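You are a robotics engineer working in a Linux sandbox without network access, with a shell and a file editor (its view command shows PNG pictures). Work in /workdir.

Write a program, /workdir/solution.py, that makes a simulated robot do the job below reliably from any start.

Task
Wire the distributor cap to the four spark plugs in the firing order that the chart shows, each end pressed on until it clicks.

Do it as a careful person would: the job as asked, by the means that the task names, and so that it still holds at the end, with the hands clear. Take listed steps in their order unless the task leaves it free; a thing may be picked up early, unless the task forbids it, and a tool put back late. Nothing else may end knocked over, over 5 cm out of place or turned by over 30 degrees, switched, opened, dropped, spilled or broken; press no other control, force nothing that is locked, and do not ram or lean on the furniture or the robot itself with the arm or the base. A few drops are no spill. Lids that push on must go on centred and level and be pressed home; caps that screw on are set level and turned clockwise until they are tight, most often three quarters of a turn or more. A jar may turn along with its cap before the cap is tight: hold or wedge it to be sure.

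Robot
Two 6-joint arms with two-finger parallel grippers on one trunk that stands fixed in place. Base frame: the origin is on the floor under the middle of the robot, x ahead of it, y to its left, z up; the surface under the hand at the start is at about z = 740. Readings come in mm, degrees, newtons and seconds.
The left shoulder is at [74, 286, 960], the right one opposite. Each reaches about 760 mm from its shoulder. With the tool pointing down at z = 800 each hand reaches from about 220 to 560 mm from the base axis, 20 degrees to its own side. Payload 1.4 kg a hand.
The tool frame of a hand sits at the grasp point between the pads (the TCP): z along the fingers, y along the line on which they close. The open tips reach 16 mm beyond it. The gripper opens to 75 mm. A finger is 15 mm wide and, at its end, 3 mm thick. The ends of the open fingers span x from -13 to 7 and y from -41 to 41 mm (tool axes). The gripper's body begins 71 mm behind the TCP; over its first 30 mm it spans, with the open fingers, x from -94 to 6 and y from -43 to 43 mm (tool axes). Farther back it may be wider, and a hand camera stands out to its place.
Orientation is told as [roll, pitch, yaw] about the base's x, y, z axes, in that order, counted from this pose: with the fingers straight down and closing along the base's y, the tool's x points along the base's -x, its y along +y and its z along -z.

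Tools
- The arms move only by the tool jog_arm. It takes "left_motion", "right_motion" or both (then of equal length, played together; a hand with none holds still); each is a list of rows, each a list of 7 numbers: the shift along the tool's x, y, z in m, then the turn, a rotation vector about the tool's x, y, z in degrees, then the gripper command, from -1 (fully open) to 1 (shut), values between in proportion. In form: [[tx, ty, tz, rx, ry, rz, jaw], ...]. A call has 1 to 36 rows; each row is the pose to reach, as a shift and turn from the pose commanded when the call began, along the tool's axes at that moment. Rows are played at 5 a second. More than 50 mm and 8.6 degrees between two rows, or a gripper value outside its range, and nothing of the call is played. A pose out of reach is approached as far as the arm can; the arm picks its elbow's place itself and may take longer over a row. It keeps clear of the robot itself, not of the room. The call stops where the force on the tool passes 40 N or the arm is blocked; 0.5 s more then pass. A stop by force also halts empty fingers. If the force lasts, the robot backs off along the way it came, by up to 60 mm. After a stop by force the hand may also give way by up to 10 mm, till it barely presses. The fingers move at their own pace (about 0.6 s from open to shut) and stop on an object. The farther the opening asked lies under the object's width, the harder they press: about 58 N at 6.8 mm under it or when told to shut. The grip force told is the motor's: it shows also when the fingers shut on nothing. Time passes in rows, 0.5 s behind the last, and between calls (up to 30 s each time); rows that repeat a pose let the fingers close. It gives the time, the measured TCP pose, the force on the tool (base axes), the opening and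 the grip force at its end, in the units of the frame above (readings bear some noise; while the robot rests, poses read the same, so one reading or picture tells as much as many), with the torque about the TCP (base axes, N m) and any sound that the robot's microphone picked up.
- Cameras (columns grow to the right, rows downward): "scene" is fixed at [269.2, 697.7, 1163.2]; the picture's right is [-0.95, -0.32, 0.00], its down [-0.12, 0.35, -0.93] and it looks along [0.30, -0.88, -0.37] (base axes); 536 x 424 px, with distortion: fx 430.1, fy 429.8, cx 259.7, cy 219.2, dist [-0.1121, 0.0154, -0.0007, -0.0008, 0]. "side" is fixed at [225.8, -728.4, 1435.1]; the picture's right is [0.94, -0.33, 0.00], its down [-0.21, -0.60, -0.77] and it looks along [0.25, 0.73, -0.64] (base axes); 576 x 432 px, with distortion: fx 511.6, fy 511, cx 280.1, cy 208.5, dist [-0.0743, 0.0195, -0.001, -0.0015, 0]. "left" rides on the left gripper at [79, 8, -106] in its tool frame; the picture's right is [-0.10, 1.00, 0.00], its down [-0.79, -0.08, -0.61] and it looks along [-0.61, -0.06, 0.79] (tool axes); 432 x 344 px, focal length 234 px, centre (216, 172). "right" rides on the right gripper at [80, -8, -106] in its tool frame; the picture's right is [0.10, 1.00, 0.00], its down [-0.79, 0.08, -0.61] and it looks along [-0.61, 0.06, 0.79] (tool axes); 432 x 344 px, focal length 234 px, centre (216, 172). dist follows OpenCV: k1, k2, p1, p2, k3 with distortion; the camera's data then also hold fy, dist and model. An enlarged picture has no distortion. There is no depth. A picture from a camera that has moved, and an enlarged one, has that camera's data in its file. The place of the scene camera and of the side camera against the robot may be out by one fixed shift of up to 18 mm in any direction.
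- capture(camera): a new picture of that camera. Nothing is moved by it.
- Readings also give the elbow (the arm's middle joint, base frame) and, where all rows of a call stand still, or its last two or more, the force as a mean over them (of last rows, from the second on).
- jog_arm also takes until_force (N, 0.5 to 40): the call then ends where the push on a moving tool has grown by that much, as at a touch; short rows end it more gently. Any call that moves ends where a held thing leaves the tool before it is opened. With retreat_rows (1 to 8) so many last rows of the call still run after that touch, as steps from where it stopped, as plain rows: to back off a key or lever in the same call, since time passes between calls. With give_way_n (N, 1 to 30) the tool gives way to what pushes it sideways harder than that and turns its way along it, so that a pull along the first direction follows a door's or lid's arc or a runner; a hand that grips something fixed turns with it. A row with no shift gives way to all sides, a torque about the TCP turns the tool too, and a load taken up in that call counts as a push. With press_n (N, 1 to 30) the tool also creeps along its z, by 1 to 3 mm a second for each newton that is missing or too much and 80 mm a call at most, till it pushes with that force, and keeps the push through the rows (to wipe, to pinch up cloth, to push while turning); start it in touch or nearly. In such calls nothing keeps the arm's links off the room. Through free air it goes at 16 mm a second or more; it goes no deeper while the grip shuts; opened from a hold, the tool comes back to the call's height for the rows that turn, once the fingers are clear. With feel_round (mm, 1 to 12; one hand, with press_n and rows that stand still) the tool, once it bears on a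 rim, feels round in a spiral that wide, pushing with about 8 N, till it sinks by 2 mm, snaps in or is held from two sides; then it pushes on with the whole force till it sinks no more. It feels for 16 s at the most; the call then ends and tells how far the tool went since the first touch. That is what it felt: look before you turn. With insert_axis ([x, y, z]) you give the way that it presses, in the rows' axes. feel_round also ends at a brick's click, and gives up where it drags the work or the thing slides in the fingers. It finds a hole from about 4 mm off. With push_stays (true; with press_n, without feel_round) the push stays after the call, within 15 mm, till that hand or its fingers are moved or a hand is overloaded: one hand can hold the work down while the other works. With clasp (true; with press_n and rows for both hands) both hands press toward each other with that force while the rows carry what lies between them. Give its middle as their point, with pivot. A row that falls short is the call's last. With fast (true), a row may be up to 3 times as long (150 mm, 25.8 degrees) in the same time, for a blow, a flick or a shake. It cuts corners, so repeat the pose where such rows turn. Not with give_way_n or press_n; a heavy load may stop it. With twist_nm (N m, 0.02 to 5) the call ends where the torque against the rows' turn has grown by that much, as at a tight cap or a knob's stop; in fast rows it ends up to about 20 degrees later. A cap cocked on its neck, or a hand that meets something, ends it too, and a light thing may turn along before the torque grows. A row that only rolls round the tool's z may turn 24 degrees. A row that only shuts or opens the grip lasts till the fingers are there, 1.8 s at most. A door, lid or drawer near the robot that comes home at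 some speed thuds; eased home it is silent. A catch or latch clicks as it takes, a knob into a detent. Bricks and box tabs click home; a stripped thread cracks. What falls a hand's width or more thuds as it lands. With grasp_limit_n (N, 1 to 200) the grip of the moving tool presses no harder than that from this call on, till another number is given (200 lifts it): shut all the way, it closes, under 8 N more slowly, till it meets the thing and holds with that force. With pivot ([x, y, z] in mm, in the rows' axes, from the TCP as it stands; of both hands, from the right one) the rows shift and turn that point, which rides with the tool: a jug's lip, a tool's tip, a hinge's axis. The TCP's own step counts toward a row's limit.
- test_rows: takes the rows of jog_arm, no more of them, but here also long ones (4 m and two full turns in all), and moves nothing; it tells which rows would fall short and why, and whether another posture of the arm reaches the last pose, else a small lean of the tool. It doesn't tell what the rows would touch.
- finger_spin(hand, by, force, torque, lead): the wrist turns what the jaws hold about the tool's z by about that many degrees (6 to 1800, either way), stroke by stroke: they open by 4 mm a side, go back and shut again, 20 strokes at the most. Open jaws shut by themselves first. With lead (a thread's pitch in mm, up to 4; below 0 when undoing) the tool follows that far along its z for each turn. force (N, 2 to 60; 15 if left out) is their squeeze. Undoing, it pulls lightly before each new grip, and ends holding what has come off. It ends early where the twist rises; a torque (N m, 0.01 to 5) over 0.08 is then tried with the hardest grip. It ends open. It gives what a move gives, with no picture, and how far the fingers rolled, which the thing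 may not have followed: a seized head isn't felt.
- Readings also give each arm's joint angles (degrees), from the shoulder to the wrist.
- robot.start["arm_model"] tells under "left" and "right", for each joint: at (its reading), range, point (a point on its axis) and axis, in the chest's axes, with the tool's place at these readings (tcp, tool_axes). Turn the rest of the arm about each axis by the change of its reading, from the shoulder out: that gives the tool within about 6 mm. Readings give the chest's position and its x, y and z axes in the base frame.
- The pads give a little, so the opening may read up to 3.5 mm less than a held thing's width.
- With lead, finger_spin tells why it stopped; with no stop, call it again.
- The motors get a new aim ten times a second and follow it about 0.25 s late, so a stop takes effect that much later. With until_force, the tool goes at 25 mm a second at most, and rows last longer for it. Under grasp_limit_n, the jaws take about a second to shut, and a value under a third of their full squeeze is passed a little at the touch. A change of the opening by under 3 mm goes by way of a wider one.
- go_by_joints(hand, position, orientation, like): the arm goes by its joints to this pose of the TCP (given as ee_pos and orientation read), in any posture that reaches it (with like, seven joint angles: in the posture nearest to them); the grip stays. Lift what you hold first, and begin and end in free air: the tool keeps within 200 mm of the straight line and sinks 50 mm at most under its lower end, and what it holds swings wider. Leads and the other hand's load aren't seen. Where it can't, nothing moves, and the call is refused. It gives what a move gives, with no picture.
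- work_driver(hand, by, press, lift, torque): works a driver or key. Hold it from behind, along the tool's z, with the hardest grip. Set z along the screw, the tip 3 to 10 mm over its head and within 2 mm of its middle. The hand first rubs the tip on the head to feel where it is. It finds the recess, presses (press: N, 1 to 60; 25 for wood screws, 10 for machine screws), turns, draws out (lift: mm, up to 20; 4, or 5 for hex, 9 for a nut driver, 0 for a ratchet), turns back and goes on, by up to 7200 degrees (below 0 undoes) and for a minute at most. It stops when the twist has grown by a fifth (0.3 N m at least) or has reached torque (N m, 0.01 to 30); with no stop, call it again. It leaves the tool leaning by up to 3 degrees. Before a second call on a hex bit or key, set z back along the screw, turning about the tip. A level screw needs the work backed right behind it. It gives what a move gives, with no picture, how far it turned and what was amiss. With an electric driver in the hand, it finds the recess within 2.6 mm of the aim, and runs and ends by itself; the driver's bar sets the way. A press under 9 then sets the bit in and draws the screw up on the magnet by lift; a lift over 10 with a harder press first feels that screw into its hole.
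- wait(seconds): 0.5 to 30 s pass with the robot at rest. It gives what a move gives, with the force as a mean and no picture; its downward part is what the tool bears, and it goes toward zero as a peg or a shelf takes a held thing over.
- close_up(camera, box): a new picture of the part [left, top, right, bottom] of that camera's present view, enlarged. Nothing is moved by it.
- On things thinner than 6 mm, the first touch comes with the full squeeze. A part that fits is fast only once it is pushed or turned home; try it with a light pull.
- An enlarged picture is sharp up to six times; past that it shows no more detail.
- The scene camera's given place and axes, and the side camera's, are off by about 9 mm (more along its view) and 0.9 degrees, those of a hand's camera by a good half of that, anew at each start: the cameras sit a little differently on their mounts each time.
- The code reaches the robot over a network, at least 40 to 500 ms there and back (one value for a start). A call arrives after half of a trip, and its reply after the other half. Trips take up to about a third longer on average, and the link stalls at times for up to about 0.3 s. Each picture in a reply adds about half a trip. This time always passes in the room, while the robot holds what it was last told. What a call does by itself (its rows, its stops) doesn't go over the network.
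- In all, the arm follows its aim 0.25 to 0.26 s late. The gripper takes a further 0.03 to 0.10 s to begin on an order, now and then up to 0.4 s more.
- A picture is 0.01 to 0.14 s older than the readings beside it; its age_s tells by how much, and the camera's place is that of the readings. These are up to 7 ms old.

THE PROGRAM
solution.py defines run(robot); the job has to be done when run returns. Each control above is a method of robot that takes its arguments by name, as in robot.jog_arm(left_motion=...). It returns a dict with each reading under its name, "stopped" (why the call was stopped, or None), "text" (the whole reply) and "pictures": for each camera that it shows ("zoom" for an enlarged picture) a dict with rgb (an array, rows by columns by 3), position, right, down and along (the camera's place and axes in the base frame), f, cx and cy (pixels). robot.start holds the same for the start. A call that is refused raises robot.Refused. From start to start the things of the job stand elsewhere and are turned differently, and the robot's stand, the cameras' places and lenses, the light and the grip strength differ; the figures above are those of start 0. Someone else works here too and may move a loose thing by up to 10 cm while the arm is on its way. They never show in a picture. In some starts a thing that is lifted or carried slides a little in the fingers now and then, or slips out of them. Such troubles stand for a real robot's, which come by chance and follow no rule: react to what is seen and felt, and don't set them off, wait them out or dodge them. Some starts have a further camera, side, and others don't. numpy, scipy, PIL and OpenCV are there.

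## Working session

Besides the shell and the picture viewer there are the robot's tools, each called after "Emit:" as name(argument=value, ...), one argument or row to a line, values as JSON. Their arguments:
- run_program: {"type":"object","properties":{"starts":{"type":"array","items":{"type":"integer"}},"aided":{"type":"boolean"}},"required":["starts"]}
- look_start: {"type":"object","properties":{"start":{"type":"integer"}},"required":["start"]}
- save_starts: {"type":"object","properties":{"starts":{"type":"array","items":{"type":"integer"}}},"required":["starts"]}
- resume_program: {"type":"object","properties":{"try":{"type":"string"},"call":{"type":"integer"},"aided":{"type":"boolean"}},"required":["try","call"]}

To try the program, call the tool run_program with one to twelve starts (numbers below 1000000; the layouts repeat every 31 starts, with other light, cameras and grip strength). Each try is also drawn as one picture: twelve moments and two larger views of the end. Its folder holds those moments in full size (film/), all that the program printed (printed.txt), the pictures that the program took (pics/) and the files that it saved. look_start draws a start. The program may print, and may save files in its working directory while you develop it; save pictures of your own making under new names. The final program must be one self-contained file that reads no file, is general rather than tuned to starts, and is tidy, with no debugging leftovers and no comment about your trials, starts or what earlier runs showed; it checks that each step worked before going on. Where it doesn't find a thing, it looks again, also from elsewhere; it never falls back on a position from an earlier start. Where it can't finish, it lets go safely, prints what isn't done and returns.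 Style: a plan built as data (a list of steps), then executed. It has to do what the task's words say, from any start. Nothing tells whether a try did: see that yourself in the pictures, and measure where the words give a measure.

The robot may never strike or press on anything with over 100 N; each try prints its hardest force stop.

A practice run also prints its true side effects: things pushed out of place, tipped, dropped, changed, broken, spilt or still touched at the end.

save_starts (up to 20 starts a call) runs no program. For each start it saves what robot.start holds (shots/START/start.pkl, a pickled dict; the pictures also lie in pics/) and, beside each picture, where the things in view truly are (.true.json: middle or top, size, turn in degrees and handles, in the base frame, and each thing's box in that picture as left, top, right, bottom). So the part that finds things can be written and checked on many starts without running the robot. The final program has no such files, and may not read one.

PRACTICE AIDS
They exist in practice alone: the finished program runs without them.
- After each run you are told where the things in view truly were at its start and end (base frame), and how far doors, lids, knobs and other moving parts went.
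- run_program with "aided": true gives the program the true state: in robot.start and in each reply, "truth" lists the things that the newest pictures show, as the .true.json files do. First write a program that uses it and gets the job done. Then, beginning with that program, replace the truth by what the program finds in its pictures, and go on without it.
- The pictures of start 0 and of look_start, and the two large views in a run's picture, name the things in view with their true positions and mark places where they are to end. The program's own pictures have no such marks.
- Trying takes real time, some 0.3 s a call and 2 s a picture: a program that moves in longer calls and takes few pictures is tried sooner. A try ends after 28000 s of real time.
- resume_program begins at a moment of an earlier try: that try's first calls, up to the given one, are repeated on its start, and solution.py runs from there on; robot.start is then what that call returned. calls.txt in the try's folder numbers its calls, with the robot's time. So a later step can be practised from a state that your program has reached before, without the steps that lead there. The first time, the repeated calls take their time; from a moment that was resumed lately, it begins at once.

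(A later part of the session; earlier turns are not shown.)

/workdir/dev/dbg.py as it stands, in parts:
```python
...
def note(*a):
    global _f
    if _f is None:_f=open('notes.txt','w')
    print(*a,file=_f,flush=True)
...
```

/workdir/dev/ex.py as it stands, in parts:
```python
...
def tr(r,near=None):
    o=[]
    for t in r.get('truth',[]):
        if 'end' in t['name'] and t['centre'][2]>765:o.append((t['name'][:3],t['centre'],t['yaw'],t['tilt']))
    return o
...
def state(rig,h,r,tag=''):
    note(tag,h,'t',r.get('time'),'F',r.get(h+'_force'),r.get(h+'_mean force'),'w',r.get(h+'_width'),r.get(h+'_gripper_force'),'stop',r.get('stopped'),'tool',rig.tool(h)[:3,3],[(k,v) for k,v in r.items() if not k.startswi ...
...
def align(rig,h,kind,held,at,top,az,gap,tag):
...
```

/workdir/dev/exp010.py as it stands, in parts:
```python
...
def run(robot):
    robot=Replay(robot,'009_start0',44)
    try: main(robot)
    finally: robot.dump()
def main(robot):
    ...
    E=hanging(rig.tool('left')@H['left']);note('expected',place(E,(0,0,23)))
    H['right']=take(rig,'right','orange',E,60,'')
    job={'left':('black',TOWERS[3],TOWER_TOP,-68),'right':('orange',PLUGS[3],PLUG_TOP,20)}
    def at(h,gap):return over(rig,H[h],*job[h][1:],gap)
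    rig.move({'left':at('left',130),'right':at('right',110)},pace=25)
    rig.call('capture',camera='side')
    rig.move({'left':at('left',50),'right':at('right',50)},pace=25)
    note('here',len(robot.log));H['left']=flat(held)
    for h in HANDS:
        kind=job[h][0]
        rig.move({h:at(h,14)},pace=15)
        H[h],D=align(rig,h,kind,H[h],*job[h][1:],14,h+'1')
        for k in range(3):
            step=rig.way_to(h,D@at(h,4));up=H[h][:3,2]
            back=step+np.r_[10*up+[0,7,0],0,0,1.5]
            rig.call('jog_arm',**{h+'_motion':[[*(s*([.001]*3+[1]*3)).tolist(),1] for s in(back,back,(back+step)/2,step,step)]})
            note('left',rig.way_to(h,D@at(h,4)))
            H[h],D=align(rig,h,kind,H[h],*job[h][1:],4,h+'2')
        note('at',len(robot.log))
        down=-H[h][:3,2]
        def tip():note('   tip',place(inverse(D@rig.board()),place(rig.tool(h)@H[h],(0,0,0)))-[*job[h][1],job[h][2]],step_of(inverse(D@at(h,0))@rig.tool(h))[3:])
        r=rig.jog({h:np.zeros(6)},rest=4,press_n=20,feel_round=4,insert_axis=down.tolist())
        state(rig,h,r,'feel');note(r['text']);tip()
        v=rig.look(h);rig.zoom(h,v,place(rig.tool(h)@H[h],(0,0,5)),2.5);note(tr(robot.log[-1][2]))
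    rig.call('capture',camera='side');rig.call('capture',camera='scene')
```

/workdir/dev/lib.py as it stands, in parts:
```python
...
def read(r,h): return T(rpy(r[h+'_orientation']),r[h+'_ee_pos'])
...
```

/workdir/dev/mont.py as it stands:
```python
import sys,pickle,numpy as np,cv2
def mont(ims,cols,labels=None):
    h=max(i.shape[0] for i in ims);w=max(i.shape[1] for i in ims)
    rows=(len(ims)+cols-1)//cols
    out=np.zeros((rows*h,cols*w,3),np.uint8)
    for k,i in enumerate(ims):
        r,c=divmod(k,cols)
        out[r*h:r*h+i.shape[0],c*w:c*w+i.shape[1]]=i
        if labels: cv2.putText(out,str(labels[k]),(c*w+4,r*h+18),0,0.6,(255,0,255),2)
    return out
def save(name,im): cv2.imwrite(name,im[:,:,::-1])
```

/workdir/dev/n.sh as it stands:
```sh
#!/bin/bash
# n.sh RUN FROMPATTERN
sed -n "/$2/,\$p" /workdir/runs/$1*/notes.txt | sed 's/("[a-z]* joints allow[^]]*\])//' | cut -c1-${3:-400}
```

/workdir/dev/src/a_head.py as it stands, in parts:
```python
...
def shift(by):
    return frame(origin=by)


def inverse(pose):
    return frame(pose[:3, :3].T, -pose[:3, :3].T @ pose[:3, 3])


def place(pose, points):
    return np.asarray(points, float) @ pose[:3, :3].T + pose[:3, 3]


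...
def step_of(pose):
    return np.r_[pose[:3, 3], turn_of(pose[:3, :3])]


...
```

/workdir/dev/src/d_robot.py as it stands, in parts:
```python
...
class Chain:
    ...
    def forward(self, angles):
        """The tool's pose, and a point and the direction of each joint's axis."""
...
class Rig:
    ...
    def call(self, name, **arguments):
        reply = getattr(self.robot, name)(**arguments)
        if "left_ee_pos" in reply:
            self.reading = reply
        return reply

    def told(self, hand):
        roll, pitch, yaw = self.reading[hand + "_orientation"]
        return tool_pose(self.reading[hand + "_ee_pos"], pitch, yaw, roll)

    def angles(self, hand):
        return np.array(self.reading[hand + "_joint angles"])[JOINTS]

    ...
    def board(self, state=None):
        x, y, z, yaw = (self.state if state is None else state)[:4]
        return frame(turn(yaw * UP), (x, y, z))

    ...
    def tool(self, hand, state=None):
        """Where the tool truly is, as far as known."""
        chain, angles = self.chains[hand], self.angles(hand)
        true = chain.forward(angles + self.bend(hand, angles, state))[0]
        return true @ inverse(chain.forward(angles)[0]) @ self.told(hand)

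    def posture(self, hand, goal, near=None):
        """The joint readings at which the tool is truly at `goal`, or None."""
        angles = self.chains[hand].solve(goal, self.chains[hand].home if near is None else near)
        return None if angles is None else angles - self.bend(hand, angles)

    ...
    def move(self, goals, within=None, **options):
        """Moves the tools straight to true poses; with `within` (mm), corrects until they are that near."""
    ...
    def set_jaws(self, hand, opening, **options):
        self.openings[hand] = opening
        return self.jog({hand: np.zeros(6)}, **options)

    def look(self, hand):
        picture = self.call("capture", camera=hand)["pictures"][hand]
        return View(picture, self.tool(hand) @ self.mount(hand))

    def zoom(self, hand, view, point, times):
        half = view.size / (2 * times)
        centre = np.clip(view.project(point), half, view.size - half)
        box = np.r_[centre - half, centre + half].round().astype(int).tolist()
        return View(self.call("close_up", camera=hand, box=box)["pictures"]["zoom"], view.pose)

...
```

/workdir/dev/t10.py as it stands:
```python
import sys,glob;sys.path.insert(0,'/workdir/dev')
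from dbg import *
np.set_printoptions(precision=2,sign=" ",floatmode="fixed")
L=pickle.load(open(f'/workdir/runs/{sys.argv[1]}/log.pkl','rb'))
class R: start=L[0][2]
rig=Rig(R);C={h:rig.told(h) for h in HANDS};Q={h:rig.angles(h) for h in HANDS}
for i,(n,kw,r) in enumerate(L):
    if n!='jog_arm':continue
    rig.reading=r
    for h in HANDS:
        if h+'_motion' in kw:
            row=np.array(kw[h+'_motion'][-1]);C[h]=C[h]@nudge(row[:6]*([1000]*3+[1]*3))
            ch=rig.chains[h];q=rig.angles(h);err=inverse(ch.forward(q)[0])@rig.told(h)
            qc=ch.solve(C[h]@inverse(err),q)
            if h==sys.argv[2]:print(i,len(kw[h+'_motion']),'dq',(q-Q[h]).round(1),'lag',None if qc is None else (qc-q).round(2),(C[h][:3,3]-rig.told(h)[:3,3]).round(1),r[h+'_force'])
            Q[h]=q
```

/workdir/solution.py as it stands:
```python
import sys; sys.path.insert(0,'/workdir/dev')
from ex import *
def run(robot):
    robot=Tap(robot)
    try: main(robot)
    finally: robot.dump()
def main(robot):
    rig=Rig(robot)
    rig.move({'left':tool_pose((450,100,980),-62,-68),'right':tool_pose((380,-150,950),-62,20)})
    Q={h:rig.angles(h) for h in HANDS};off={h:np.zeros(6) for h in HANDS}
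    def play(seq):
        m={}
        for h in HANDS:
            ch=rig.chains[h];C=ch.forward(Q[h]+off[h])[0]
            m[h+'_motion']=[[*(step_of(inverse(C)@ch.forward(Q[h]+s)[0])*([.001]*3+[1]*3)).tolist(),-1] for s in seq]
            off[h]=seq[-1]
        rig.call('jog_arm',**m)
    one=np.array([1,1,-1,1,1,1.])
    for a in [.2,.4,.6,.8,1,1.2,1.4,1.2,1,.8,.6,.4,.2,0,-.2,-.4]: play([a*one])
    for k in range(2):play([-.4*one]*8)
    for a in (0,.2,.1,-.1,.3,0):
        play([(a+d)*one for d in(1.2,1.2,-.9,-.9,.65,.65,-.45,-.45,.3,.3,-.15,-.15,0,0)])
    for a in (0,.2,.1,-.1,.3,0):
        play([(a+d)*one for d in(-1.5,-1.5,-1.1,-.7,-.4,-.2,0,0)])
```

Emit:
run_program(
  starts=[0,35],
)

```text
start 0: the program ran to its end; ended at 54 s after 31 calls; force stops 0; side effects: none; picture: runs/011_start0/film.png
truly, at the start (base frame, mm): ignition lead middle [409.0, 230.0, 745.0]; black lead end middle [307.0, 215.0, 748.0], turned -68.0 degrees; orange lead end middle [325.0, 170.0, 749.0], turned -68.0 degrees; ignition lead middle [391.0, 90.0, 745.0]; black lead end middle [289.0, 99.0, 748.0], turned -83.0 degrees; orange lead end middle [295.0, 51.0, 749.0], turned -83.0 degrees; ignition lead middle [431.0, -266.0, 745.0]; black lead end middle [348.0, -205.0, 748.0], turned -113.0 degrees; orange lead end middle [330.0, -249.0, 749.0], turned -113.0 degrees; ignition lead middle [594.0, -353.0, 745.0]; black lead end middle [491.0, -350.0, 748.0], turned -78.0 degrees; orange lead end middle [502.0, -397.0, 749.0], turned -78.0 degrees
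truly, at the end (base frame, mm): ignition lead middle [409.0, 230.0, 745.0]; black lead end middle [307.0, 215.0, 748.0], turned -68.0 degrees; orange lead end middle [325.0, 170.0, 749.0], turned -68.0 degrees; ignition lead middle [391.0, 90.0, 745.0]; black lead end middle [289.0, 99.0, 748.0], turned -83.0 degrees; orange lead end middle [295.0, 51.0, 749.0], turned -83.0 degrees; ignition lead middle [431.0, -266.0, 745.0]; black lead end middle [348.0, -205.0, 748.0], turned -113.0 degrees; orange lead end middle [330.0, -249.0, 749.0], turned -113.0 degrees; ignition lead middle [594.0, -353.0, 745.0]; black lead end middle [491.0, -350.0, 748.0], turned -78.0 degrees; orange lead end middle [502.0, -397.0, 749.0], turned -78.0 degrees; firing order chart middle [830.0, 24.0, 873.0], turned -90.0 degrees

start 35: the program ran to its end; ended at 60 s after 31 calls; force stops 0; side effects: none; picture: runs/011_start35/film.png
truly, at the start (base frame, mm): ignition lead middle [516.0, 271.0, 745.0]; black lead end middle [414.0, 260.0, 748.0], turned -70.0 degrees; orange lead end middle [430.0, 215.0, 749.0], turned -71.0 degrees; ignition lead middle [440.0, 95.0, 745.0]; black lead end middle [357.0, 146.0, 748.0], turned -119.0 degrees; orange lead end middle [335.0, 104.0, 749.0], turned -119.0 degrees; ignition lead middle [523.0, -256.0, 745.0]; black lead end middle [423.0, -232.0, 748.0], turned -90.0 degrees; orange lead end middle [423.0, -280.0, 749.0], turned -90.0 degrees; ignition lead middle [441.0, -362.0, 745.0]; black lead end middle [339.0, -343.0, 748.0], turned -87.0 degrees; orange lead end middle [342.0, -391.0, 749.0], turned -87.0 degrees
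truly, at the end (base frame, mm): ignition lead middle [516.0, 271.0, 745.0]; black lead end middle [414.0, 260.0, 748.0], turned -70.0 degrees; orange lead end middle [430.0, 215.0, 749.0], turned -71.0 degrees; ignition lead middle [440.0, 95.0, 745.0]; black lead end middle [357.0, 146.0, 748.0], turned -119.0 degrees; orange lead end middle [335.0, 104.0, 749.0], turned -119.0 degrees; ignition lead middle [523.0, -256.0, 745.0]; black lead end middle [423.0, -232.0, 748.0], turned -90.0 degrees; orange lead end middle [423.0, -280.0, 749.0], turned -90.0 degrees; ignition lead middle [441.0, -362.0, 745.0]; black lead end middle [339.0, -343.0, 748.0], turned -87.0 degrees; orange lead end middle [342.0, -391.0, 749.0], turned -87.0 degrees; firing order chart middle [801.0, -66.0, 873.0], turned -82.0 degrees
```

```bash
cd /workdir; ls -l --time-style=full-iso runs/011_start*/log.pkl; python3 dev/t10.py 011_start0 left | cut -c1-150;  python3 dev/t10.py 011_start35 right | cut -c1-150
```

```text
-rw-r--r-- 1 agent agent 2408159 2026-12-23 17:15:40.216391859 +0000 runs/011_start0/log.pkl
-rw-r--r-- 1 agent agent 2408131 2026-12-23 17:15:45.083843122 +0000 runs/011_start35/log.pkl
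1 14 dq [-30.40 -10.20  36.50 -74.70 -45.40 -76.70] lag [-0.12  0.48 -0.28  0.26 -0.30 -0.51] [ 0.80  0.20 -1.80] [-2.9, 0.5, -0.3]
2 1 dq [ 0.10  0.50 -0.20  0.50  0.10 -0.20] lag [-0.04  0.27 -0.29 -0.06 -0.23 -0.16] [ 1.30 -0.50  0.30] [0.3, 0.8, -0.8]
3 1 dq [ 0.10  0.00  0.00 -0.10  0.00  0.00] lag [ 0.04  0.45 -0.45  0.14 -0.05  0.06] [ 1.30 -0.80 -0.60] [-0.1, -0.1, 1.3]
4 1 dq [ 0.10  0.20 -0.40  0.70  0.10  0.00] lag [ 0.13  0.44 -0.30 -0.29  0.14  0.23] [ 1.80 -1.20 -0.70] [-0.1, 0.4, 0.0]
5 1 dq [ 0.10  0.30 -0.10  0.00  0.00  0.00] lag [ 0.23  0.33 -0.48 -0.01  0.19  0.38] [ 1.40 -1.80  0.50] [-1.1, 0.5, -0.6]
6 1 dq [ 0.20  0.20  0.10 -0.30  0.30  0.90] lag [ 0.25  0.29 -0.54  0.27  0.28 -0.15] [ 1.30 -1.50  0.50] [-0.7, -0.5, 0.6]
7 1 dq [ 0.30  0.10 -0.30  0.30  0.30  0.00] lag [ 0.14  0.41 -0.63  0.29  0.09 -0.02] [ 1.60 -1.20  0.30] [-1.2, 0.1, -0.1]
8 1 dq [ 0.20  0.30 -0.70  0.90  0.10  0.00] lag [ 0.24  0.29 -0.14 -0.35  0.29  0.21] [ 1.20 -1.50 -0.80] [-5.0, 1.2, -2.2]
9 1 dq [-0.10  0.00  0.00  0.00  0.00  0.00] lag [ 0.05  0.10  0.07 -0.58  0.10  0.03] [ 1.40 -0.50 -0.10] [-1.4, 0.3, -0.3]
10 1 dq [ 0.00  0.00  0.00 -0.10  0.10 -0.10] lag [-0.15 -0.05  0.31 -0.69 -0.31 -0.15] [ 0.80  0.30  0.30] [-0.1, 0.6, -0.5]
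11 1 dq [-0.20 -0.10  0.30 -0.60 -0.20  0.00] lag [-0.13 -0.24  0.15 -0.12 -0.27 -0.34] [-0.10  0.60  1.30] [1.7, -1.2, -0.5]
12 1 dq [-0.20 -0.30  0.40 -0.40  0.00  0.00] lag [-0.12 -0.07 -0.01 -0.18 -0.44 -0.48] [ 0.50 -0.00  1.50] [1.6, 0.1, 0.7]
13 1 dq [-0.20  0.00  0.00  0.00 -0.50 -0.50] lag [-0.10 -0.22  0.05 -0.18 -0.23 -0.32] [ 0.40  0.30  1.90] [-0.2, -0.2, -0.4]
14 1 dq [-0.30  0.00  0.00 -0.20  0.00  0.00] lag [-0.07 -0.46  0.37 -0.28 -0.27 -0.39] [-0.80  0.30  1.80] [-0.5, -0.5, -0.4]
15 1 dq [-0.10 -0.40  0.60 -0.60 -0.40 -0.30] lag [-0.13 -0.26 -0.02  0.12 -0.17 -0.29] [ 0.00  0.70  2.00] [5.2, -0.6, 1.2]
16 1 dq [-0.10 -0.20  0.30 -0.40  0.00 -0.10] lag [-0.24 -0.24 -0.14  0.27 -0.46 -0.44] [ 0.10  0.90  2.60] [-0.4, 0.0, -0.8]
17 1 dq [-0.40 -0.20  0.10  0.10 -0.50 -0.60] lag [ 0.02 -0.28 -0.03  0.17 -0.10 -0.15] [-0.60 -0.20  1.90] [0.9, -1.3, 0.0]
18 8 dq [ 0.00  0.00  0.00  0.00  0.00  0.10] lag [ 0.02 -0.34  0.14 -0.13 -0.07 -0.01] [-0.50 -0.20  1.90] [0.4, -0.3, -0.2]
19 8 dq [ 0.00  0.00  0.00  0.00  0.00  0.00] lag [ 0.02 -0.34  0.14 -0.13 -0.07 -0.01] [-0.50 -0.20  1.90] [1.9, -0.9, 1.5]
20 14 dq [ 0.40  0.20 -0.40  0.40  0.50  0.40] lag [-0.02 -0.13 -0.10  0.01 -0.12 -0.06] [ 0.20 -0.20  1.70] [-1.3, 0.5, -0.4]
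21 14 dq [ 0.10  0.20  0.10 -0.40  0.10  0.20] lag [ 0.03 -0.06 -0.25  0.55 -0.19 -0.16] [-0.80 -0.40  1.00] [0.4, -0.1, -0.1]
22 14 dq [ 0.00 -0.20  0.10  0.10 -0.10 -0.10] lag [-0.04  0.01 -0.29  0.47 -0.16 -0.15] [-0.20  0.10  1.00] [0.9, -0.2, 0.0]
23 14 dq [-0.20 -0.20  0.10  0.60 -0.10 -0.60] lag [-0.03  0.08 -0.19 -0.41 -0.18  0.30] [ 1.50 -0.70  1.80] [-0.1, -0.5, -0.5]
24 14 dq [ 0.50  0.40 -0.60  0.10  0.40  0.60] lag [-0.12 -0.01 -0.05 -0.04 -0.19  0.12] [ 0.30  0.40  0.60] [0.1, 0.3, 0.0]
25 14 dq [-0.30 -0.40  0.50 -0.40 -0.10 -0.10] lag [-0.10  0.17 -0.20 -0.03 -0.29 -0.08] [ 0.80 -0.10  0.50] [-0.4, -0.1, -0.4]
26 8 dq [-0.30 -0.30  0.00  0.10 -0.40 -0.20] lag [ 0.16  0.39 -0.23  0.01  0.03  0.06] [ 0.50 -1.30 -1.30] [-1.0, -0.1, -0.4]
27 8 dq [ 0.10  0.20  0.20 -0.20 -0.10  0.00] lag [ 0.24  0.45 -0.66  0.43  0.20  0.17] [ 1.10 -1.70 -0.20] [-0.5, 0.4, -0.9]
28 8 dq [ 0.00 -0.10  0.10 -0.20  0.20  0.10] lag [ 0.14  0.50 -0.65  0.51  0.03  0.08] [ 0.90 -1.20 -0.50] [-2.4, 1.4, -0.5]
29 8 dq [-0.10  0.10 -0.40  0.40 -0.20 -0.30] lag [ 0.14  0.21 -0.10 -0.06 -0.04  0.15] [-0.00 -1.20 -0.60] [-1.0, 0.6, 0.0]
30 8 dq [ 0.30  0.50 -0.30  0.10  0.20  0.20] lag [ 0.13  0.02 -0.10  0.16  0.19  0.40] [-0.40 -0.60 -0.10] [-1.3, 0.2, -0.4]
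31 8 dq [ 0.00 -0.60  0.70 -0.50  0.00  0.20] lag [-0.08  0.28 -0.46  0.30 -0.11 -0.10] [ 1.30  0.10  0.50] [-0.6, 0.5, 1.1]
1 14 dq [  4.70 -21.60  52.90 -93.40   7.40 -19.20] lag [ 0.10  0.24  0.47 -0.58 -0.16 -0.25] [-0.90  0.50 -2.90] [0.3, 0.9, -1.2]
2 1 dq [ 0.10  0.20  0.10 -0.30  0.10  0.00] lag [ 0.15  0.26  0.13 -0.07  0.00 -0.07] [-0.80  0.60 -2.30] [-0.9, -0.8, 1.5]
3 1 dq [ 0.30  0.30  0.10  0.00  0.20  0.10] lag [ 0.17  0.07 -0.14  0.29  0.14  0.10] [-0.40  0.60 -0.30] [-0.3, -1.4, -0.7]
4 1 dq [ 0.30  0.20  0.00  0.00  0.20  0.00] lag [-0.08  0.18 -0.41  0.42  0.03  0.20] [ 0.80 -0.00  0.50] [0.9, -1.2, -0.4]
5 1 dq [ 0.20  0.10  0.00 -0.10  0.20  0.10] lag [-0.03  0.24 -0.53  0.57  0.09  0.36] [ 0.80  0.30  0.60] [0.1, -0.8, 0.3]
6 1 dq [ 0.10  0.50 -0.60  0.70  0.20  0.50] lag [ 0.06 -0.16 -0.10  0.23  0.12  0.06] [-0.10 -0.00  1.00] [0.0, -0.5, -0.2]
7 1 dq [ 0.30  0.00  0.00  0.00  0.10  0.10] lag [ 0.09  0.12 -0.33  0.36  0.25  0.27] [ 0.40  0.30  0.50] [-0.6, 0.1, -1.3]
8 1 dq [ 0.10  0.40  0.00  0.00  0.10  0.00] lag [ 0.11 -0.06 -0.47  0.57  0.21  0.39] [ 0.40  0.70  2.00] [-0.3, -0.7, -0.7]
9 1 dq [-0.10  0.00  0.00  0.00 -0.10  0.00] lag [ 0.04 -0.23 -0.27  0.35  0.22  0.25] [ 0.40 -0.00  2.20] [-0.8, -1.5, -0.7]
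10 1 dq [-0.10 -0.10 -0.10  0.10  0.00 -0.10] lag [-0.08 -0.46 -0.04  0.05 -0.09  0.02] [ 0.30 -0.10  2.90] [0.0, -0.9, -1.7]
11 1 dq [-0.10  0.00  0.00  0.00 -0.10  0.00] lag [-0.12 -0.57  0.06 -0.03 -0.14 -0.13] [ 0.10 -0.40  3.00] [0.2, 0.1, -0.2]
12 1 dq [-0.40  0.00  0.00  0.00 -0.20 -0.10] lag [-0.00 -0.81  0.36 -0.39 -0.15 -0.24] [-0.50 -0.00  3.30] [-0.2, 0.0, 0.7]
13 1 dq [ 0.00 -0.40  0.40 -0.90 -0.10 -0.50] lag [-0.15 -0.67  0.14  0.41 -0.25  0.05] [-1.30 -0.90  1.50] [3.2, 2.8, 1.1]
14 1 dq [-0.20 -0.10  0.00  0.10 -0.20  0.00] lag [-0.20 -0.66  0.34  0.22 -0.33 -0.10] [-1.60 -1.30  0.60] [0.9, 0.4, -0.1]
15 1 dq [ 0.00  0.00  0.00  0.00  0.10  0.00] lag [-0.41 -0.87  0.54  0.02 -0.53 -0.31] [-1.50 -2.20  1.00] [1.0, 2.1, 0.8]
16 1 dq [-0.20 -0.60  0.50 -0.20 -0.20 -0.10] lag [-0.37 -0.54  0.28 -0.03 -0.52 -0.42] [-0.50 -1.50  1.10] [0.5, 0.9, -0.3]
17 1 dq [-0.50 -0.30  0.30 -0.20 -0.70 -0.30] lag [-0.13 -0.35  0.12 -0.02 -0.05 -0.38] [-0.00 -1.10  1.20] [0.8, 1.0, 0.5]
18 8 dq [ 0.00  0.00  0.00  0.00  0.00  0.00] lag [-0.13 -0.35  0.12 -0.02 -0.05 -0.38] [-0.00 -1.10  1.20] [1.0, 0.8, 1.1]
19 8 dq [ 0.00  0.00  0.00  0.00  0.00  0.00] lag [-0.12 -0.32  0.08  0.00 -0.04 -0.37] [ 0.10 -1.00  1.30] [1.0, 1.3, 0.5]
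20 14 dq [ 0.10  0.00 -0.30  0.10 -0.10  0.10] lag [ 0.18 -0.07  0.10  0.13  0.38 -0.06] [-0.70 -0.40 -0.70] [-1.6, 0.8, -0.5]
21 14 dq [ 0.20  0.10  0.10  0.10  0.30  0.20] lag [ 0.19  0.11 -0.22  0.36  0.33 -0.01] [-0.10  0.20 -0.20] [-0.5, -0.6, 0.4]
22 14 dq [ 0.30  0.40 -0.30  0.10  0.50  0.00] lag [-0.25 -0.32  0.10  0.02 -0.30 -0.13] [-0.00 -0.90  1.00] [0.1, 0.7, -1.6]
23 14 dq [-0.50 -0.50  0.20 -0.10 -0.60 -0.20] lag [ 0.03 -0.07  0.14 -0.02  0.12 -0.15] [-0.40 -0.50 -0.50] [-0.1, 0.3, 0.7]
24 14 dq [ 0.50  0.30 -0.30  0.40  0.40  0.30] lag [ 0.09 -0.01  0.07  0.07  0.24  0.06] [-0.40 -0.40 -0.60] [0.9, 0.7, 0.9]
25 14 dq [-0.30 -0.30  0.30 -0.10 -0.20 -0.20] lag [-0.05 -0.01  0.03 -0.28  0.08 -0.13] [ 0.80 -0.30  0.80] [-2.0, 0.1, -1.3]
26 8 dq [-0.40 -0.40  0.40 -0.40 -0.60 -0.60] lag [ 0.43  0.39 -0.32  0.21  0.70  0.48] [ 0.30  1.30 -0.50] [-0.7, -0.5, -0.3]
27 8 dq [ 0.30  0.60 -0.60  0.40  0.60  0.30] lag [ 0.30  0.01 -0.01  0.05  0.35  0.38] [-0.60  1.00 -0.10] [-1.6, -0.3, 0.3]
28 8 dq [-0.20 -0.50  0.40 -0.30 -0.40  0.00] lag [ 0.42  0.35 -0.23  0.24  0.55  0.29] [-0.20  1.30 -1.10] [-0.8, -1.6, 0.5]
29 8 dq [ 0.00  0.00  0.60 -0.70  0.10 -0.10] lag [ 0.20  0.21 -0.59  0.73  0.20  0.20] [ 0.30  1.10  0.70] [-0.7, -1.4, -0.7]
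30 8 dq [ 0.30  0.50 -0.80  0.80  0.30  0.40] lag [ 0.33  0.13 -0.28  0.29  0.45  0.22] [-0.00  1.00  0.40] [-0.4, -0.1, -0.8]
31 8 dq [-0.60 -0.40  0.50 -0.20 -0.60 -0.60] lag [ 0.57  0.22 -0.52  0.27  0.64  0.51] [ 0.50  2.60  1.70] [-1.2, -1.3, -0.5]
```

```bash
cd /workdir; cat >> dev/ex.py <<'E'
STIFF=np.array([80,80,80,11,10,10.])
class Pusher:
    """commands true poses plus the give under a force, relative to the pose aimed at last"""
    def __init__(s,rig,h):
        s.rig,s.h=rig,h;s.ch=rig.chains[h];s.q=rig.angles(h)
        s.err=inverse(s.ch.forward(s.q)[0])@rig.told(h);s.aim=rig.told(h)
    def cmd(s,goal,force):
        q=s.rig.posture(s.h,goal,s.q);M,P,A=s.ch.forward(q)
        q=q+np.degrees(np.cross(A,M[:3,3]-P)@force/1000/STIFF);s.qc=q
        return s.ch.forward(q)[0]@s.err
    def play(s,seq,**kw):
        C=[s.cmd(g,np.asarray(f,float)) for g,f in seq];jaw=1-2*s.rig.openings[s.h]/75
        r=s.rig.call('jog_arm',**{s.h+'_motion':[[*(step_of(inverse(s.aim)@c)*([.001]*3+[1]*3)).tolist(),jaw] for c in C]},**kw)
        s.aim=s.rig.told(s.h) if r['stopped'] else C[-1]
        q=s.rig.angles(s.h);M,P,A=s.ch.forward(q);F=np.array(r.get(s.h+'_mean force',r[s.h+'_force']));T=np.array(r[s.h+'_torque'])
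        note('      lag',s.qc-q,'tau',(-(np.cross(A,M[:3,3]-P)@F/1000+A@T)).round(2).tolist())
        return r
E
python3 - <<'E'
s=open('/workdir/dev/exp010.py').read()
s=s.replace("'009_start0',44","'010_start0',56")
a=s.index("        r=rig.jog({h:np.zeros(6)},rest=4");b=s.index("        v=rig.look(h);rig.zoom")
s=s[:a]+'''        P=Pusher(rig,h)
        def depth():return -place(inverse(D@rig.board()),place(rig.tool(h)@H[h],(0,0,0)))[2]+job[h][2]
        r=P.play([(D@at(h,g),-f*UP) for g,f in((1,0),(0,.5),(-2,1),(-4,1.5),(-5,2),(-5,2),(-5,2))]);state(rig,h,r,'enter');tip()
        if depth()<3:
            seq=[(shift(rad*np.array([np.cos(a),np.sin(a),0]))@D@at(h,-5),-2*UP) for rad,a in zip(np.linspace(1.5,4,24),np.arange(24)*np.pi/4)]+[(D@at(h,-5),-2*UP)]*2
            r=P.play(seq);state(rig,h,r,'spiral');tip()
        f0=2
        for f in (5,8,11,14,17,20,24):
            if depth()<3:break
            G=D@at(h,-depth()-2)
            r=P.play([(G,-x*UP) for x in((f0+f)/2,f,f,f)]);state(rig,h,r,f'press {f}');tip();f0=f
            if 'heard' in r or r['stopped']:break
        note('pressed',len(robot.log))
        G=D@at(h,-depth())
        if not r['stopped']:r=P.play([(G,-x*UP) for x in np.r_[np.linspace(f0,0,7),0,0]]);state(rig,h,r,'relax');tip()
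        r=P.play([(G,x*UP) for x in(1,2,3,3,3)]);state(rig,h,r,'pull');tip()
        r=P.play([(G,x*UP) for x in(2,1,0,0)]);tip()
        align(rig,h,kind,H[h],*job[h][1:],0,h+'3')
'''+s[b:]
s=s.replace("    rig.call('capture',camera='side');rig.call('capture',camera='scene')\n","""    for h in HANDS:
        state(rig,h,rig.set_jaws(h,34),'open');v=rig.look(h);rig.zoom(h,v,place(rig.tool(h)@H[h],(0,0,15)),2.2);note(tr(robot.log[-1][2]))
        rig.move({h:rig.tool(h)@shift((0,0,-50))},pace=20);v=rig.look(h);rig.zoom(h,v,place(rig.tool(h)@H[h],(0,0,15)),2.2)
    rig.move({h:shift((0,0,40))@rig.tool(h)@shift((0,0,-60)) for h in HANDS})
    for c in ('side','scene','left','right'):rig.call('capture',camera=c)
    note(tr(robot.log[-1][2]))
""")
open('/workdir/solution.py','w').write(s)
E
cd /tmp/rp; export OMP_NUM_THREADS=1; python3 -c "
import sys;sys.path.insert(0,'/workdir')
import solution
try: solution.run(None)
except StopIteration: pass
"; tail -1 notes.txt
```

```text
at 57
```

Emit:
resume_program(
  try="010_start0",
  call=56,
  aided=true,
)

```text
start 0: the program ran to its end; ended at 115 s after 50 calls; force stops 0; side effects: none; picture: runs/012_start0/film.png
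truly, at the start (base frame, mm): ignition lead middle [409.0, 230.0, 745.0]; black lead end middle [307.0, 215.0, 748.0], turned -68.0 degrees; orange lead end middle [325.0, 170.0, 749.0], turned -68.0 degrees; ignition lead middle [391.0, 90.0, 745.0]; black lead end middle [289.0, 99.0, 748.0], turned -83.0 degrees; orange lead end middle [295.0, 51.0, 749.0], turned -83.0 degrees; ignition lead middle [431.0, -266.0, 745.0]; black lead end middle [348.0, -205.0, 748.0], turned -113.0 degrees; orange lead end middle [330.0, -249.0, 749.0], turned -113.0 degrees; ignition lead middle [594.0, -353.0, 745.0]; black lead end middle [491.0, -350.0, 748.0], turned -78.0 degrees; orange lead end middle [502.0, -397.0, 749.0], turned -78.0 degrees
truly, at the end (base frame, mm): ignition lead middle [429.0, -60.0, 911.0]; black lead end middle [426.0, -62.0, 804.0], turned -106.0 degrees; orange lead end middle [417.0, -91.0, 824.0], turned -107.0 degrees; ignition lead middle [391.0, 90.0, 745.0]; black lead end middle [289.0, 99.0, 748.0], turned -83.0 degrees; orange lead end middle [295.0, 51.0, 749.0], turned -83.0 degrees; ignition lead middle [431.0, -266.0, 745.0]; black lead end middle [348.0, -205.0, 748.0], turned -113.0 degrees; orange lead end middle [330.0, -249.0, 749.0], turned -113.0 degrees; ignition lead middle [594.0, -353.0, 745.0]; black lead end middle [491.0, -350.0, 748.0], turned -78.0 degrees; orange lead end middle [502.0, -397.0, 749.0], turned -78.0 degrees; firing order chart middle [830.0, 24.0, 873.0], turned -90.0 degrees
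```

```bash
cd /workdir; dev/n.sh 012 '^at 57' 300
```

```text
at 57
      lag [-0.1  1.4  0.2  1.8  0.2 -0.2] tau [-0.25, 1.17, 0.77, 0.32, 0.19, -0.03]
enter left t 72.8 F [0.9, -0.6, 0.6] [-0.42, -0.21, 2.15] w 15.6 58.0 stop None tool [525.  -28.9 896. ] []
   tip [-0.3  0.6 -1.5] [-0.4 -0.2  0. ]
      lag [-0.1  1.   0.3  2.2  0.  -0. ] tau [0.27, 1.02, 1.12, 0.56, -0.15, 0.1]
spiral left t 78.7 F [1.6, -0.7, 1.6] None w 15.6 57.9 stop None tool [526.5 -29.6 894.5] []
   tip [ 1.4 -0.  -3. ] [-0.6 -0.2  0.3]
pressed 59
      lag [-0.2  0.1 -0.1  0.5 -0.5 -0. ] tau [-0.04, -0.68, -0.38, -0.1, -0.1, 0.08]
relax left t 81.1 F [0.2, -0.6, 0.6] [0.26, -0.28, -1.41] w 15.6 57.5 stop None tool [526.4 -30.1 895.5] []
   tip [ 1.2 -0.5 -2. ] [-0.4 -0.2  0.3]
      lag [-0.2 -0.3 -0.6 -0.2 -0.7 -0.2] tau [-0.18, -0.69, -0.77, -0.39, 0.05, -0.03]
pull left t 82.7 F [0.3, 1.2, -1.0] [-1.11, 0.44, -1.1] w 15.6 58.1 stop None tool [531.4 -34.3 911.5] []
   tip [ 7.1 -5.6 14.4] [-0.7 -2.6  2. ]
      lag [-0.2  0.7 -0.   0.5 -0.1 -0.1] tau [0.08, -0.22, -0.29, -0.09, -0.0, 0.08]
   tip [ 1.4 -2.6  5.6] [-0.3 -0.9  0.6]
board True 0.64 0 [-0.2 -0.2 -0.1 -0.   0.2  0.1] [0.3 0.4 0.3 0.1 0.1 0.1]
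held 0.58 [ 0.1 -0.1  0.  -0.1 -0.4 -0. ] [0.7 0.1 0.1 0.2 1.  0. ] [18.9  0.1 20.4] [-0.89, -0.01, -0.46]
miss [ 0.7 -3.7  6.4] tilt [-0.019, 0.018, 1.0]
[('bla', [529.0, -44.0, 901.0], -161.0, 1), ('ora', [416.0, -91.0, 898.0], -106.0, 1)]
board True 0.63 3 [ 0.5 -0.8 -1.7  0.2 -0.6 -0.6] [0.2 0.2 0.2 0.  0.1 0.1]
held 0.52 [ 0.5  0.   0.8  0.4 -0.2  0. ] [1.  0.2 0.1 0.5 0.4 0. ] [18.7  0.2  9. ] [-0.9, -0.01, -0.45]
miss [ 2.5  2.9 17. ] tilt [-0.005, -0.015, 1.0]
left [-0.2  0.1  0.1 -0.2  0.  -0.2]
board True 0.54 0 [ 0.4  0.5 -0.   0.  -0.2 -0.1] [0.2 0.1 0.1 0.  0.  0.1]
held 0.52 [-0.3  0.  -0.  -0.   0.  -0. ] [1.1 0.2 0.1 0.5 0.4 0. ] [18.8  0.2  8.7] [-0.9, -0.01, -0.45]
miss [ 0.2 -1.6  1.3] tilt [0.001, 0.008, 1.0]
left [-0.7  1.8 -0.6 -0.2 -0.   0.1]
board True 0.56 1 [-0.8 -0.1  0.2  0.1 -0.5 -0.1] [0.2 0.2 0.1 0.  0.  0.1]
held 0.52 [ 0.1 -0.   0.   0.  -0.   0. ] [1.  0.2 0.1 0.5 0.4 0. ] [18.8  0.2  8.8] [-0.9, -0.01, -0.45]
miss [ 0.3 -0.1  3.8] tilt [-0.002, 0.002, 1.0]
left [ 0.4 -0.5 -0.2  0.3 -0.  -0. ]
board True 0.57 1 [-0.6 -0.   0.2  0.  -0.3 -0. ] [0.1 0.1 0.1 0.  0.  0.1]
held 0.51 [ 0.2 -0.  -0.  -0.   0.   0. ] [1.  0.2 0.1 0.4 0.4 0. ] [18.7  0.2  9. ] [-0.9, -0.01, -0.45]
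miss [0.3 0.1 3.9] tilt [0.002, -0.0, 1.0]
at 78
      lag [-0.1  0.3  0.1  2.  -0.1 -0. ] tau [0.11, 0.81, 0.79, 0.44, -0.05, -0.0]
enter right t 95.6 F [1.2, 0.7, 1.9] [0.69, 0.06, 1.86] w 16.6 58.1 stop None tool [414.3 -89.4 832.9] []
   tip [-2.9 -0.4 -8.5] [-0.2  0.6 -0.1]
      lag [0.1 1.2 0.8 5.5 0.  0. ] tau [-0.08, 2.16, 2.16, 1.2, -0.04, -0.03]
press 5 right t 97.0 F [1.2, 1.7, 3.2] [1.48, 1.23, 4.87] w 16.6 57.7 stop None tool [415.7 -88.5 829. ] []
   tip [ -1.3   0.6 -12.4] [-0.4  0.   0.1]
      lag [ 0.1  2.   1.3  8.4 -0.  -0. ] tau [-0.28, 2.72, 2.96, 1.61, 0.04, -0.03]
press 8 right t 98.4 F [5.1, 2.5, 5.5] [2.47, 2.33, 5.65] w 16.6 58.1 stop None tool [415.  -88.6 825.2] []
   tip [ -2.    0.5 -16.2] [-0.6  0.1  0.2]
      lag [-0.3  3.   1.7 11.2 -0.7 -0.1] tau [-0.03, 4.89, 2.77, 2.09, -0.23, 0.05]
press 11 right t 99.8 F [-2.0, -1.3, 13.9] [-2.45, -1.4, 13.64] w 16.6 57.8 stop None tool [413.8 -87.7 821.4] []
   tip [ -3.2   1.4 -20. ] [-0.5  0.1  0.1]
      lag [-0.1  3.6  2.3 14.3 -0.8 -0.1] tau [-0.4, 5.83, 3.78, 2.68, -0.13, -0.03]
press 14 right t 101.2 F [-1.2, 0.5, 14.2] [-1.82, 0.19, 15.52] w 16.6 57.9 stop None tool [413.5 -88.8 816.1] [, ('heard', 'snap')]
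   tip [ -3.6   0.3 -25.3] [-0.5  0.3  0.1]
pressed 83
      lag [-0.1  0.5 -0.8  1.5 -0.2 -0.2] tau [-0.38, 0.1, -0.94, -0.22, 0.02, -0.06]
relax right t 103.6 F [-3.4, -1.2, 2.2] [-3.77, -0.94, 1.51] w 16.6 58.1 stop None tool [416.5 -88.4 820.6] []
   tip [ -0.    0.9 -20.8] [-0.1 -1.2  0.4]
      lag [-0.1 -0.3 -1.4 -1.3  0.1 -0.1] tau [-0.22, -0.44, -1.63, -0.55, 0.02, -0.06]
pull right t 105.2 F [-3.9, -1.8, 0.9] [-4.45, -1.96, 0.45] w 16.6 57.6 stop None tool [417.1 -88.4 821.2] []
   tip [  0.6   0.9 -20.2] [-0.1 -1.3  0.4]
      lag [-0.2  0.5 -0.7  1.2 -0.2 -0.1] tau [-0.17, 0.78, -0.83, -0.01, -0.06, 0.02]
   tip [ -0.2   0.9 -21. ] [-0.  -1.1  0.3]
board True 0.46 1 [-0.   0.5 -0.   0.1 -0.3 -0.1] [0.1 0.2 0.1 0.1 0.  0. ]
held 0.49 [ 0.4  0.1 -0.  -0.1 -0.1 -0. ] [1.  0.2 0.1 0.4 0.4 0. ] [18.5  0.2  9.4] [-0.89, -0.0, -0.45]
miss [  0.7   0.4 -21.2] tilt [-0.018, -0.011, 1.0]
[('bla', [527.0, -43.0, 898.0], -161.0, 0), ('ora', [417.0, -91.0, 824.0], -107.0, 2)]
open left t 108.7 F [-0.1, -0.2, -0.1] [-0.28, 0.01, 0.05] w 33.8 0.8 stop None tool [523.5 -29.8 899.9] []
[('bla', [532.0, -42.0, 899.0], -145.0, 23), ('ora', [417.0, -91.0, 824.0], -107.0, 2)]
open right t 111.7 F [-1.1, -1.0, 1.0] [-1.86, -0.56, 1.76] w 33.8 0.0 stop None tool [415.6 -88.3 818.4] []
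[('bla', [518.0, -7.0, 909.0], -113.0, 55), ('ora', [417.0, -91.0, 824.0], -107.0, 2)]
[('bla', [426.0, -62.0, 804.0], -106.0, 13), ('ora', [417.0, -91.0, 824.0], -107.0, 1)]
```

```bash
cd /workdir; python3 - <<'E'
s=open('/workdir/solution.py').read()
s=s.replace("        if depth()<3:\n","        if depth()<1:\n").replace("if depth()<3:break","if f>8 and depth()<4:break").replace("(5,8,11,14,17,20,24)","(3.5,5,8,11,14,17,20,24)")
open('/workdir/solution.py','w').write(s)
E
cp solution.py dev/exp013.py
```

```text
(no output)
```

Emit:
resume_program(
  try="010_start0",
  call=56,
  aided=true,
)

```text
start 0: the program ran to its end; ended at 115 s after 54 calls; force stops 0; side effects: none; picture: runs/013_start0/film.png
truly, at the start (base frame, mm): ignition lead middle [409.0, 230.0, 745.0]; black lead end middle [307.0, 215.0, 748.0], turned -68.0 degrees; orange lead end middle [325.0, 170.0, 749.0], turned -68.0 degrees; ignition lead middle [391.0, 90.0, 745.0]; black lead end middle [289.0, 99.0, 748.0], turned -83.0 degrees; orange lead end middle [295.0, 51.0, 749.0], turned -83.0 degrees; ignition lead middle [431.0, -266.0, 745.0]; black lead end middle [348.0, -205.0, 748.0], turned -113.0 degrees; orange lead end middle [330.0, -249.0, 749.0], turned -113.0 degrees; ignition lead middle [594.0, -353.0, 745.0]; black lead end middle [491.0, -350.0, 748.0], turned -78.0 degrees; orange lead end middle [502.0, -397.0, 749.0], turned -78.0 degrees
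truly, at the end (base frame, mm): ignition lead middle [461.0, -82.0, 946.0]; black lead end middle [529.0, -42.0, 883.0], turned -161.0 degrees; orange lead end middle [417.0, -91.0, 824.0], turned -107.0 degrees; ignition lead middle [391.0, 90.0, 745.0]; black lead end middle [289.0, 99.0, 748.0], turned -83.0 degrees; orange lead end middle [295.0, 51.0, 749.0], turned -83.0 degrees; ignition lead middle [431.0, -266.0, 745.0]; black lead end middle [348.0, -205.0, 748.0], turned -113.0 degrees; orange lead end middle [330.0, -249.0, 749.0], turned -113.0 degrees; ignition lead middle [594.0, -353.0, 745.0]; black lead end middle [491.0, -350.0, 748.0], turned -78.0 degrees; orange lead end middle [502.0, -397.0, 749.0], turned -78.0 degrees; firing order chart middle [830.0, 24.0, 873.0], turned -90.0 degrees
```

```bash
cd /workdir; dev/n.sh 013 '^at 57' 200 | grep -v '^board\|^held\|^left\|lag'
```

```text
at 57
enter left t 72.0 F [0.7, 0.6, 1.8] [0.72, -0.46, 2.2] w 15.6 57.3 stop None tool [524.8 -29.1 896.3] []
   tip [-0.5  0.4 -1.2] [-0.3 -0.2  0.1]
press 3.5 left t 73.3 F [0.4, -1.5, 2.2] [0.04, -0.91, 1.77] w 15.6 58.2 stop None tool [525.9 -30.1 894.9] []
   tip [ 0.7 -0.5 -2.6] [-0.5  0.   0.2]
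press 5 left t 74.7 F [-0.6, -0.2, 3.0] [-0.12, -0.55, 4.47] w 15.6 58.0 stop None tool [526.1 -29.7 892.6] []
   tip [ 0.9 -0.  -4.9] [-0.6  0.   0.2]
press 8 left t 76.1 F [0.9, 0.9, 6.2] [-1.01, 0.07, 6.37] w 15.6 58.1 stop None tool [525.7 -29.3 888.2] []
   tip [ 0.4  0.5 -9.3] [-0.6  0.3  0. ]
press 11 left t 77.5 F [-1.1, -0.7, 10.0] [-1.05, 0.81, 10.27] w 15.6 57.8 stop None tool [524.7 -30.1 885.5] []
   tip [ -0.7  -0.3 -12. ] [-0.4  0.3 -0.1]
press 14 left t 79.4 F [-0.6, 1.0, 1.2] [-0.35, -0.19, 11.92] w 15.6 57.6 stop stopped in row 4 (left hand): the arm was blocked; the commanded pose is now the measured one tool [525.8 -30.6 884.9] [,
   tip [  0.6  -1.2 -12.5] [-0.2 -0.5  0.4]
pressed 63
pull left t 81.0 F [-0.7, -0.2, -3.2] [-1.47, 0.25, -3.55] w 15.6 58.4 stop None tool [526.7 -29.9 886. ] [, ('stops so far', 1)]
   tip [  1.5  -0.4 -11.4] [-0.3 -0.2  0.3]
   tip [  1.2  -0.  -12.4] [-0.3 -0.   0.2]
miss [  0.8  -1.6 -12.1] tilt [0.003, -0.024, 1.0]
[('bla', [529.0, -42.0, 883.0], -161.0, 0), ('ora', [416.0, -91.0, 898.0], -106.0, 1)]
miss [ 2.3  3.  17.7] tilt [-0.006, -0.016, 1.0]
miss [-0.9  1.9  3. ] tilt [0.01, 0.009, 1.0]
miss [ 0.9 -2.5  5. ] tilt [0.001, -0.002, 1.0]
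miss [ 0.7 -0.3  4.1] tilt [-0.001, -0.005, 1.0]
at 81
enter right t 93.7 F [0.5, 1.0, 2.0] [0.23, 0.28, 0.99] w 16.6 58.5 stop None tool [414.3 -88.9 832.3] [, ('stops so far', 1)]
   tip [-2.5 -0.6 -8.9] [ 0.1  0.4 -0.2]
press 3.5 right t 95.1 F [-1.0, -0.7, 5.1] [-1.14, -0.06, 5.79] w 16.6 57.9 stop None tool [415.7 -88.  828.6] [, ('stops so far', 1)]
   tip [ -1.    0.5 -12.5] [-0.3 -0.2  0. ]
press 5 right t 96.5 F [-1.0, -0.3, 6.4] [-1.5, -0.98, 6.31] w 16.6 58.9 stop None tool [415.2 -87.4 825.7] [, ('stops so far', 1)]
   tip [ -1.5   1.1 -15.5] [-0.3 -0.1 -0. ]
press 8 right t 97.9 F [-1.8, -1.2, 11.3] [-1.77, -1.09, 10.92] w 16.6 58.5 stop None tool [414.3 -87.1 823.5] [, ('stops so far', 1)]
   tip [ -2.3   1.4 -17.6] [-0.2 -0.3  0.1]
press 11 right t 99.3 F [-3.5, -0.4, 12.9] [-2.88, -1.13, 14.15] w 16.6 57.6 stop None tool [413.7 -88.  821.3] [, ('stops so far', 1)]
   tip [ -2.9   0.5 -19.9] [-0.3 -0.3  0. ]
press 14 right t 100.7 F [-0.8, 1.0, 12.7] [-0.07, 0.38, 12.43] w 16.6 57.8 stop None tool [413.3 -88.2 816.4] [, ('heard', 'snap'), ('stops so far', 1)]
   tip [ -3.6   0.2 -24.8] [-0.2  0.3  0.1]
pressed 87
relax right t 103.0 F [-5.5, -3.2, 6.9] [-5.18, -2.76, 6.14] w 16.6 58.1 stop None tool [416.5 -87.8 820.5] [, ('stops so far', 1)]
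   tip [  0.1   0.7 -20.6] [ 0.1 -1.   0.2]
pull right t 104.6 F [-4.8, -2.0, 3.2] [-4.61, -2.44, 1.82] w 16.6 57.8 stop None tool [417.1 -87.7 821.3] [, ('stops so far', 1)]
   tip [  0.7   0.8 -19.8] [ 0.2 -1.2  0.2]
   tip [  0.    0.9 -20.7] [ 0.1 -1.1  0.1]
miss [  0.8   0.4 -21.2] tilt [-0.034, -0.008, 0.999]
[('bla', [529.0, -42.0, 883.0], -161.0, 0), ('ora', [416.0, -91.0, 824.0], -107.0, 2)]
open left t 108.1 F [0.4, -0.9, 0.6] [0.56, -0.42, 0.21] w 33.6 0.1 stop None tool [524.8 -28.3 884.7] [, ('stops so far', 1)]
[('bla', [529.0, -42.0, 883.0], -161.0, 1), ('ora', [416.0, -91.0, 824.0], -107.0, 2)]
open right t 111.1 F [-1.4, -0.6, 1.6] [-1.68, -0.8, 2.86] w 33.6 0.1 stop None tool [416.6 -86.5 819.8] [, ('stops so far', 1)]
[('bla', [529.0, -42.0, 883.0], -161.0, 1), ('ora', [417.0, -91.0, 824.0], -107.0, 1)]
[('bla', [529.0, -42.0, 883.0], -161.0, 1), ('ora', [417.0, -91.0, 824.0], -107.0, 1)]
```

```bash
cd /workdir; grep 'press 14 left' runs/013_start0/notes.txt; ls runs/013_start0/pics/*.png | tail -16 | xargs -n1 basename | tr '\n' ' '; python3 - <<'E'
import glob,cv2,sys
sys.path.insert(0,'/workdir/dev')
from mont import *
fs=sorted(glob.glob('/workdir/runs/013_start0/pics/*.png'))[-12:]
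fs=[fs[i] for i in (1,2,3,5,6,8,9,10,11)]
save('/workdir/view/a.png',mont([cv2.resize(cv2.imread(f)[:,:,::-1],(540,425),interpolation=cv2.INTER_CUBIC) for f in fs],3,[f[-13:-4] for f in fs]))
E
```

```text
press 14 left t 79.4 F [-0.6, 1.0, 1.2] [-0.35, -0.19, 11.92] w 15.6 57.6 stop stopped in row 4 (left hand): the arm was blocked; the commanded pose is now the measured one tool [525.8 -30.6 884.9] [("left joints allow a turn about the tool's z of", [90.0, -140.0]), ('heard', 'snap'), ('stops so far', 1), ('stopped in row 4 (left hand)', 'the arm was blocked; the commanded pose is now the measured one')]
113_right.png 114_zoom.png 115_right.png 116_zoom.png 118_left.png 119_zoom.png 121_left.png 122_zoom.png 124_right.png 125_zoom.png 128_right.png 129_zoom.png 131_side.png 132_scene.png 133_left.png 134_right.png 
```

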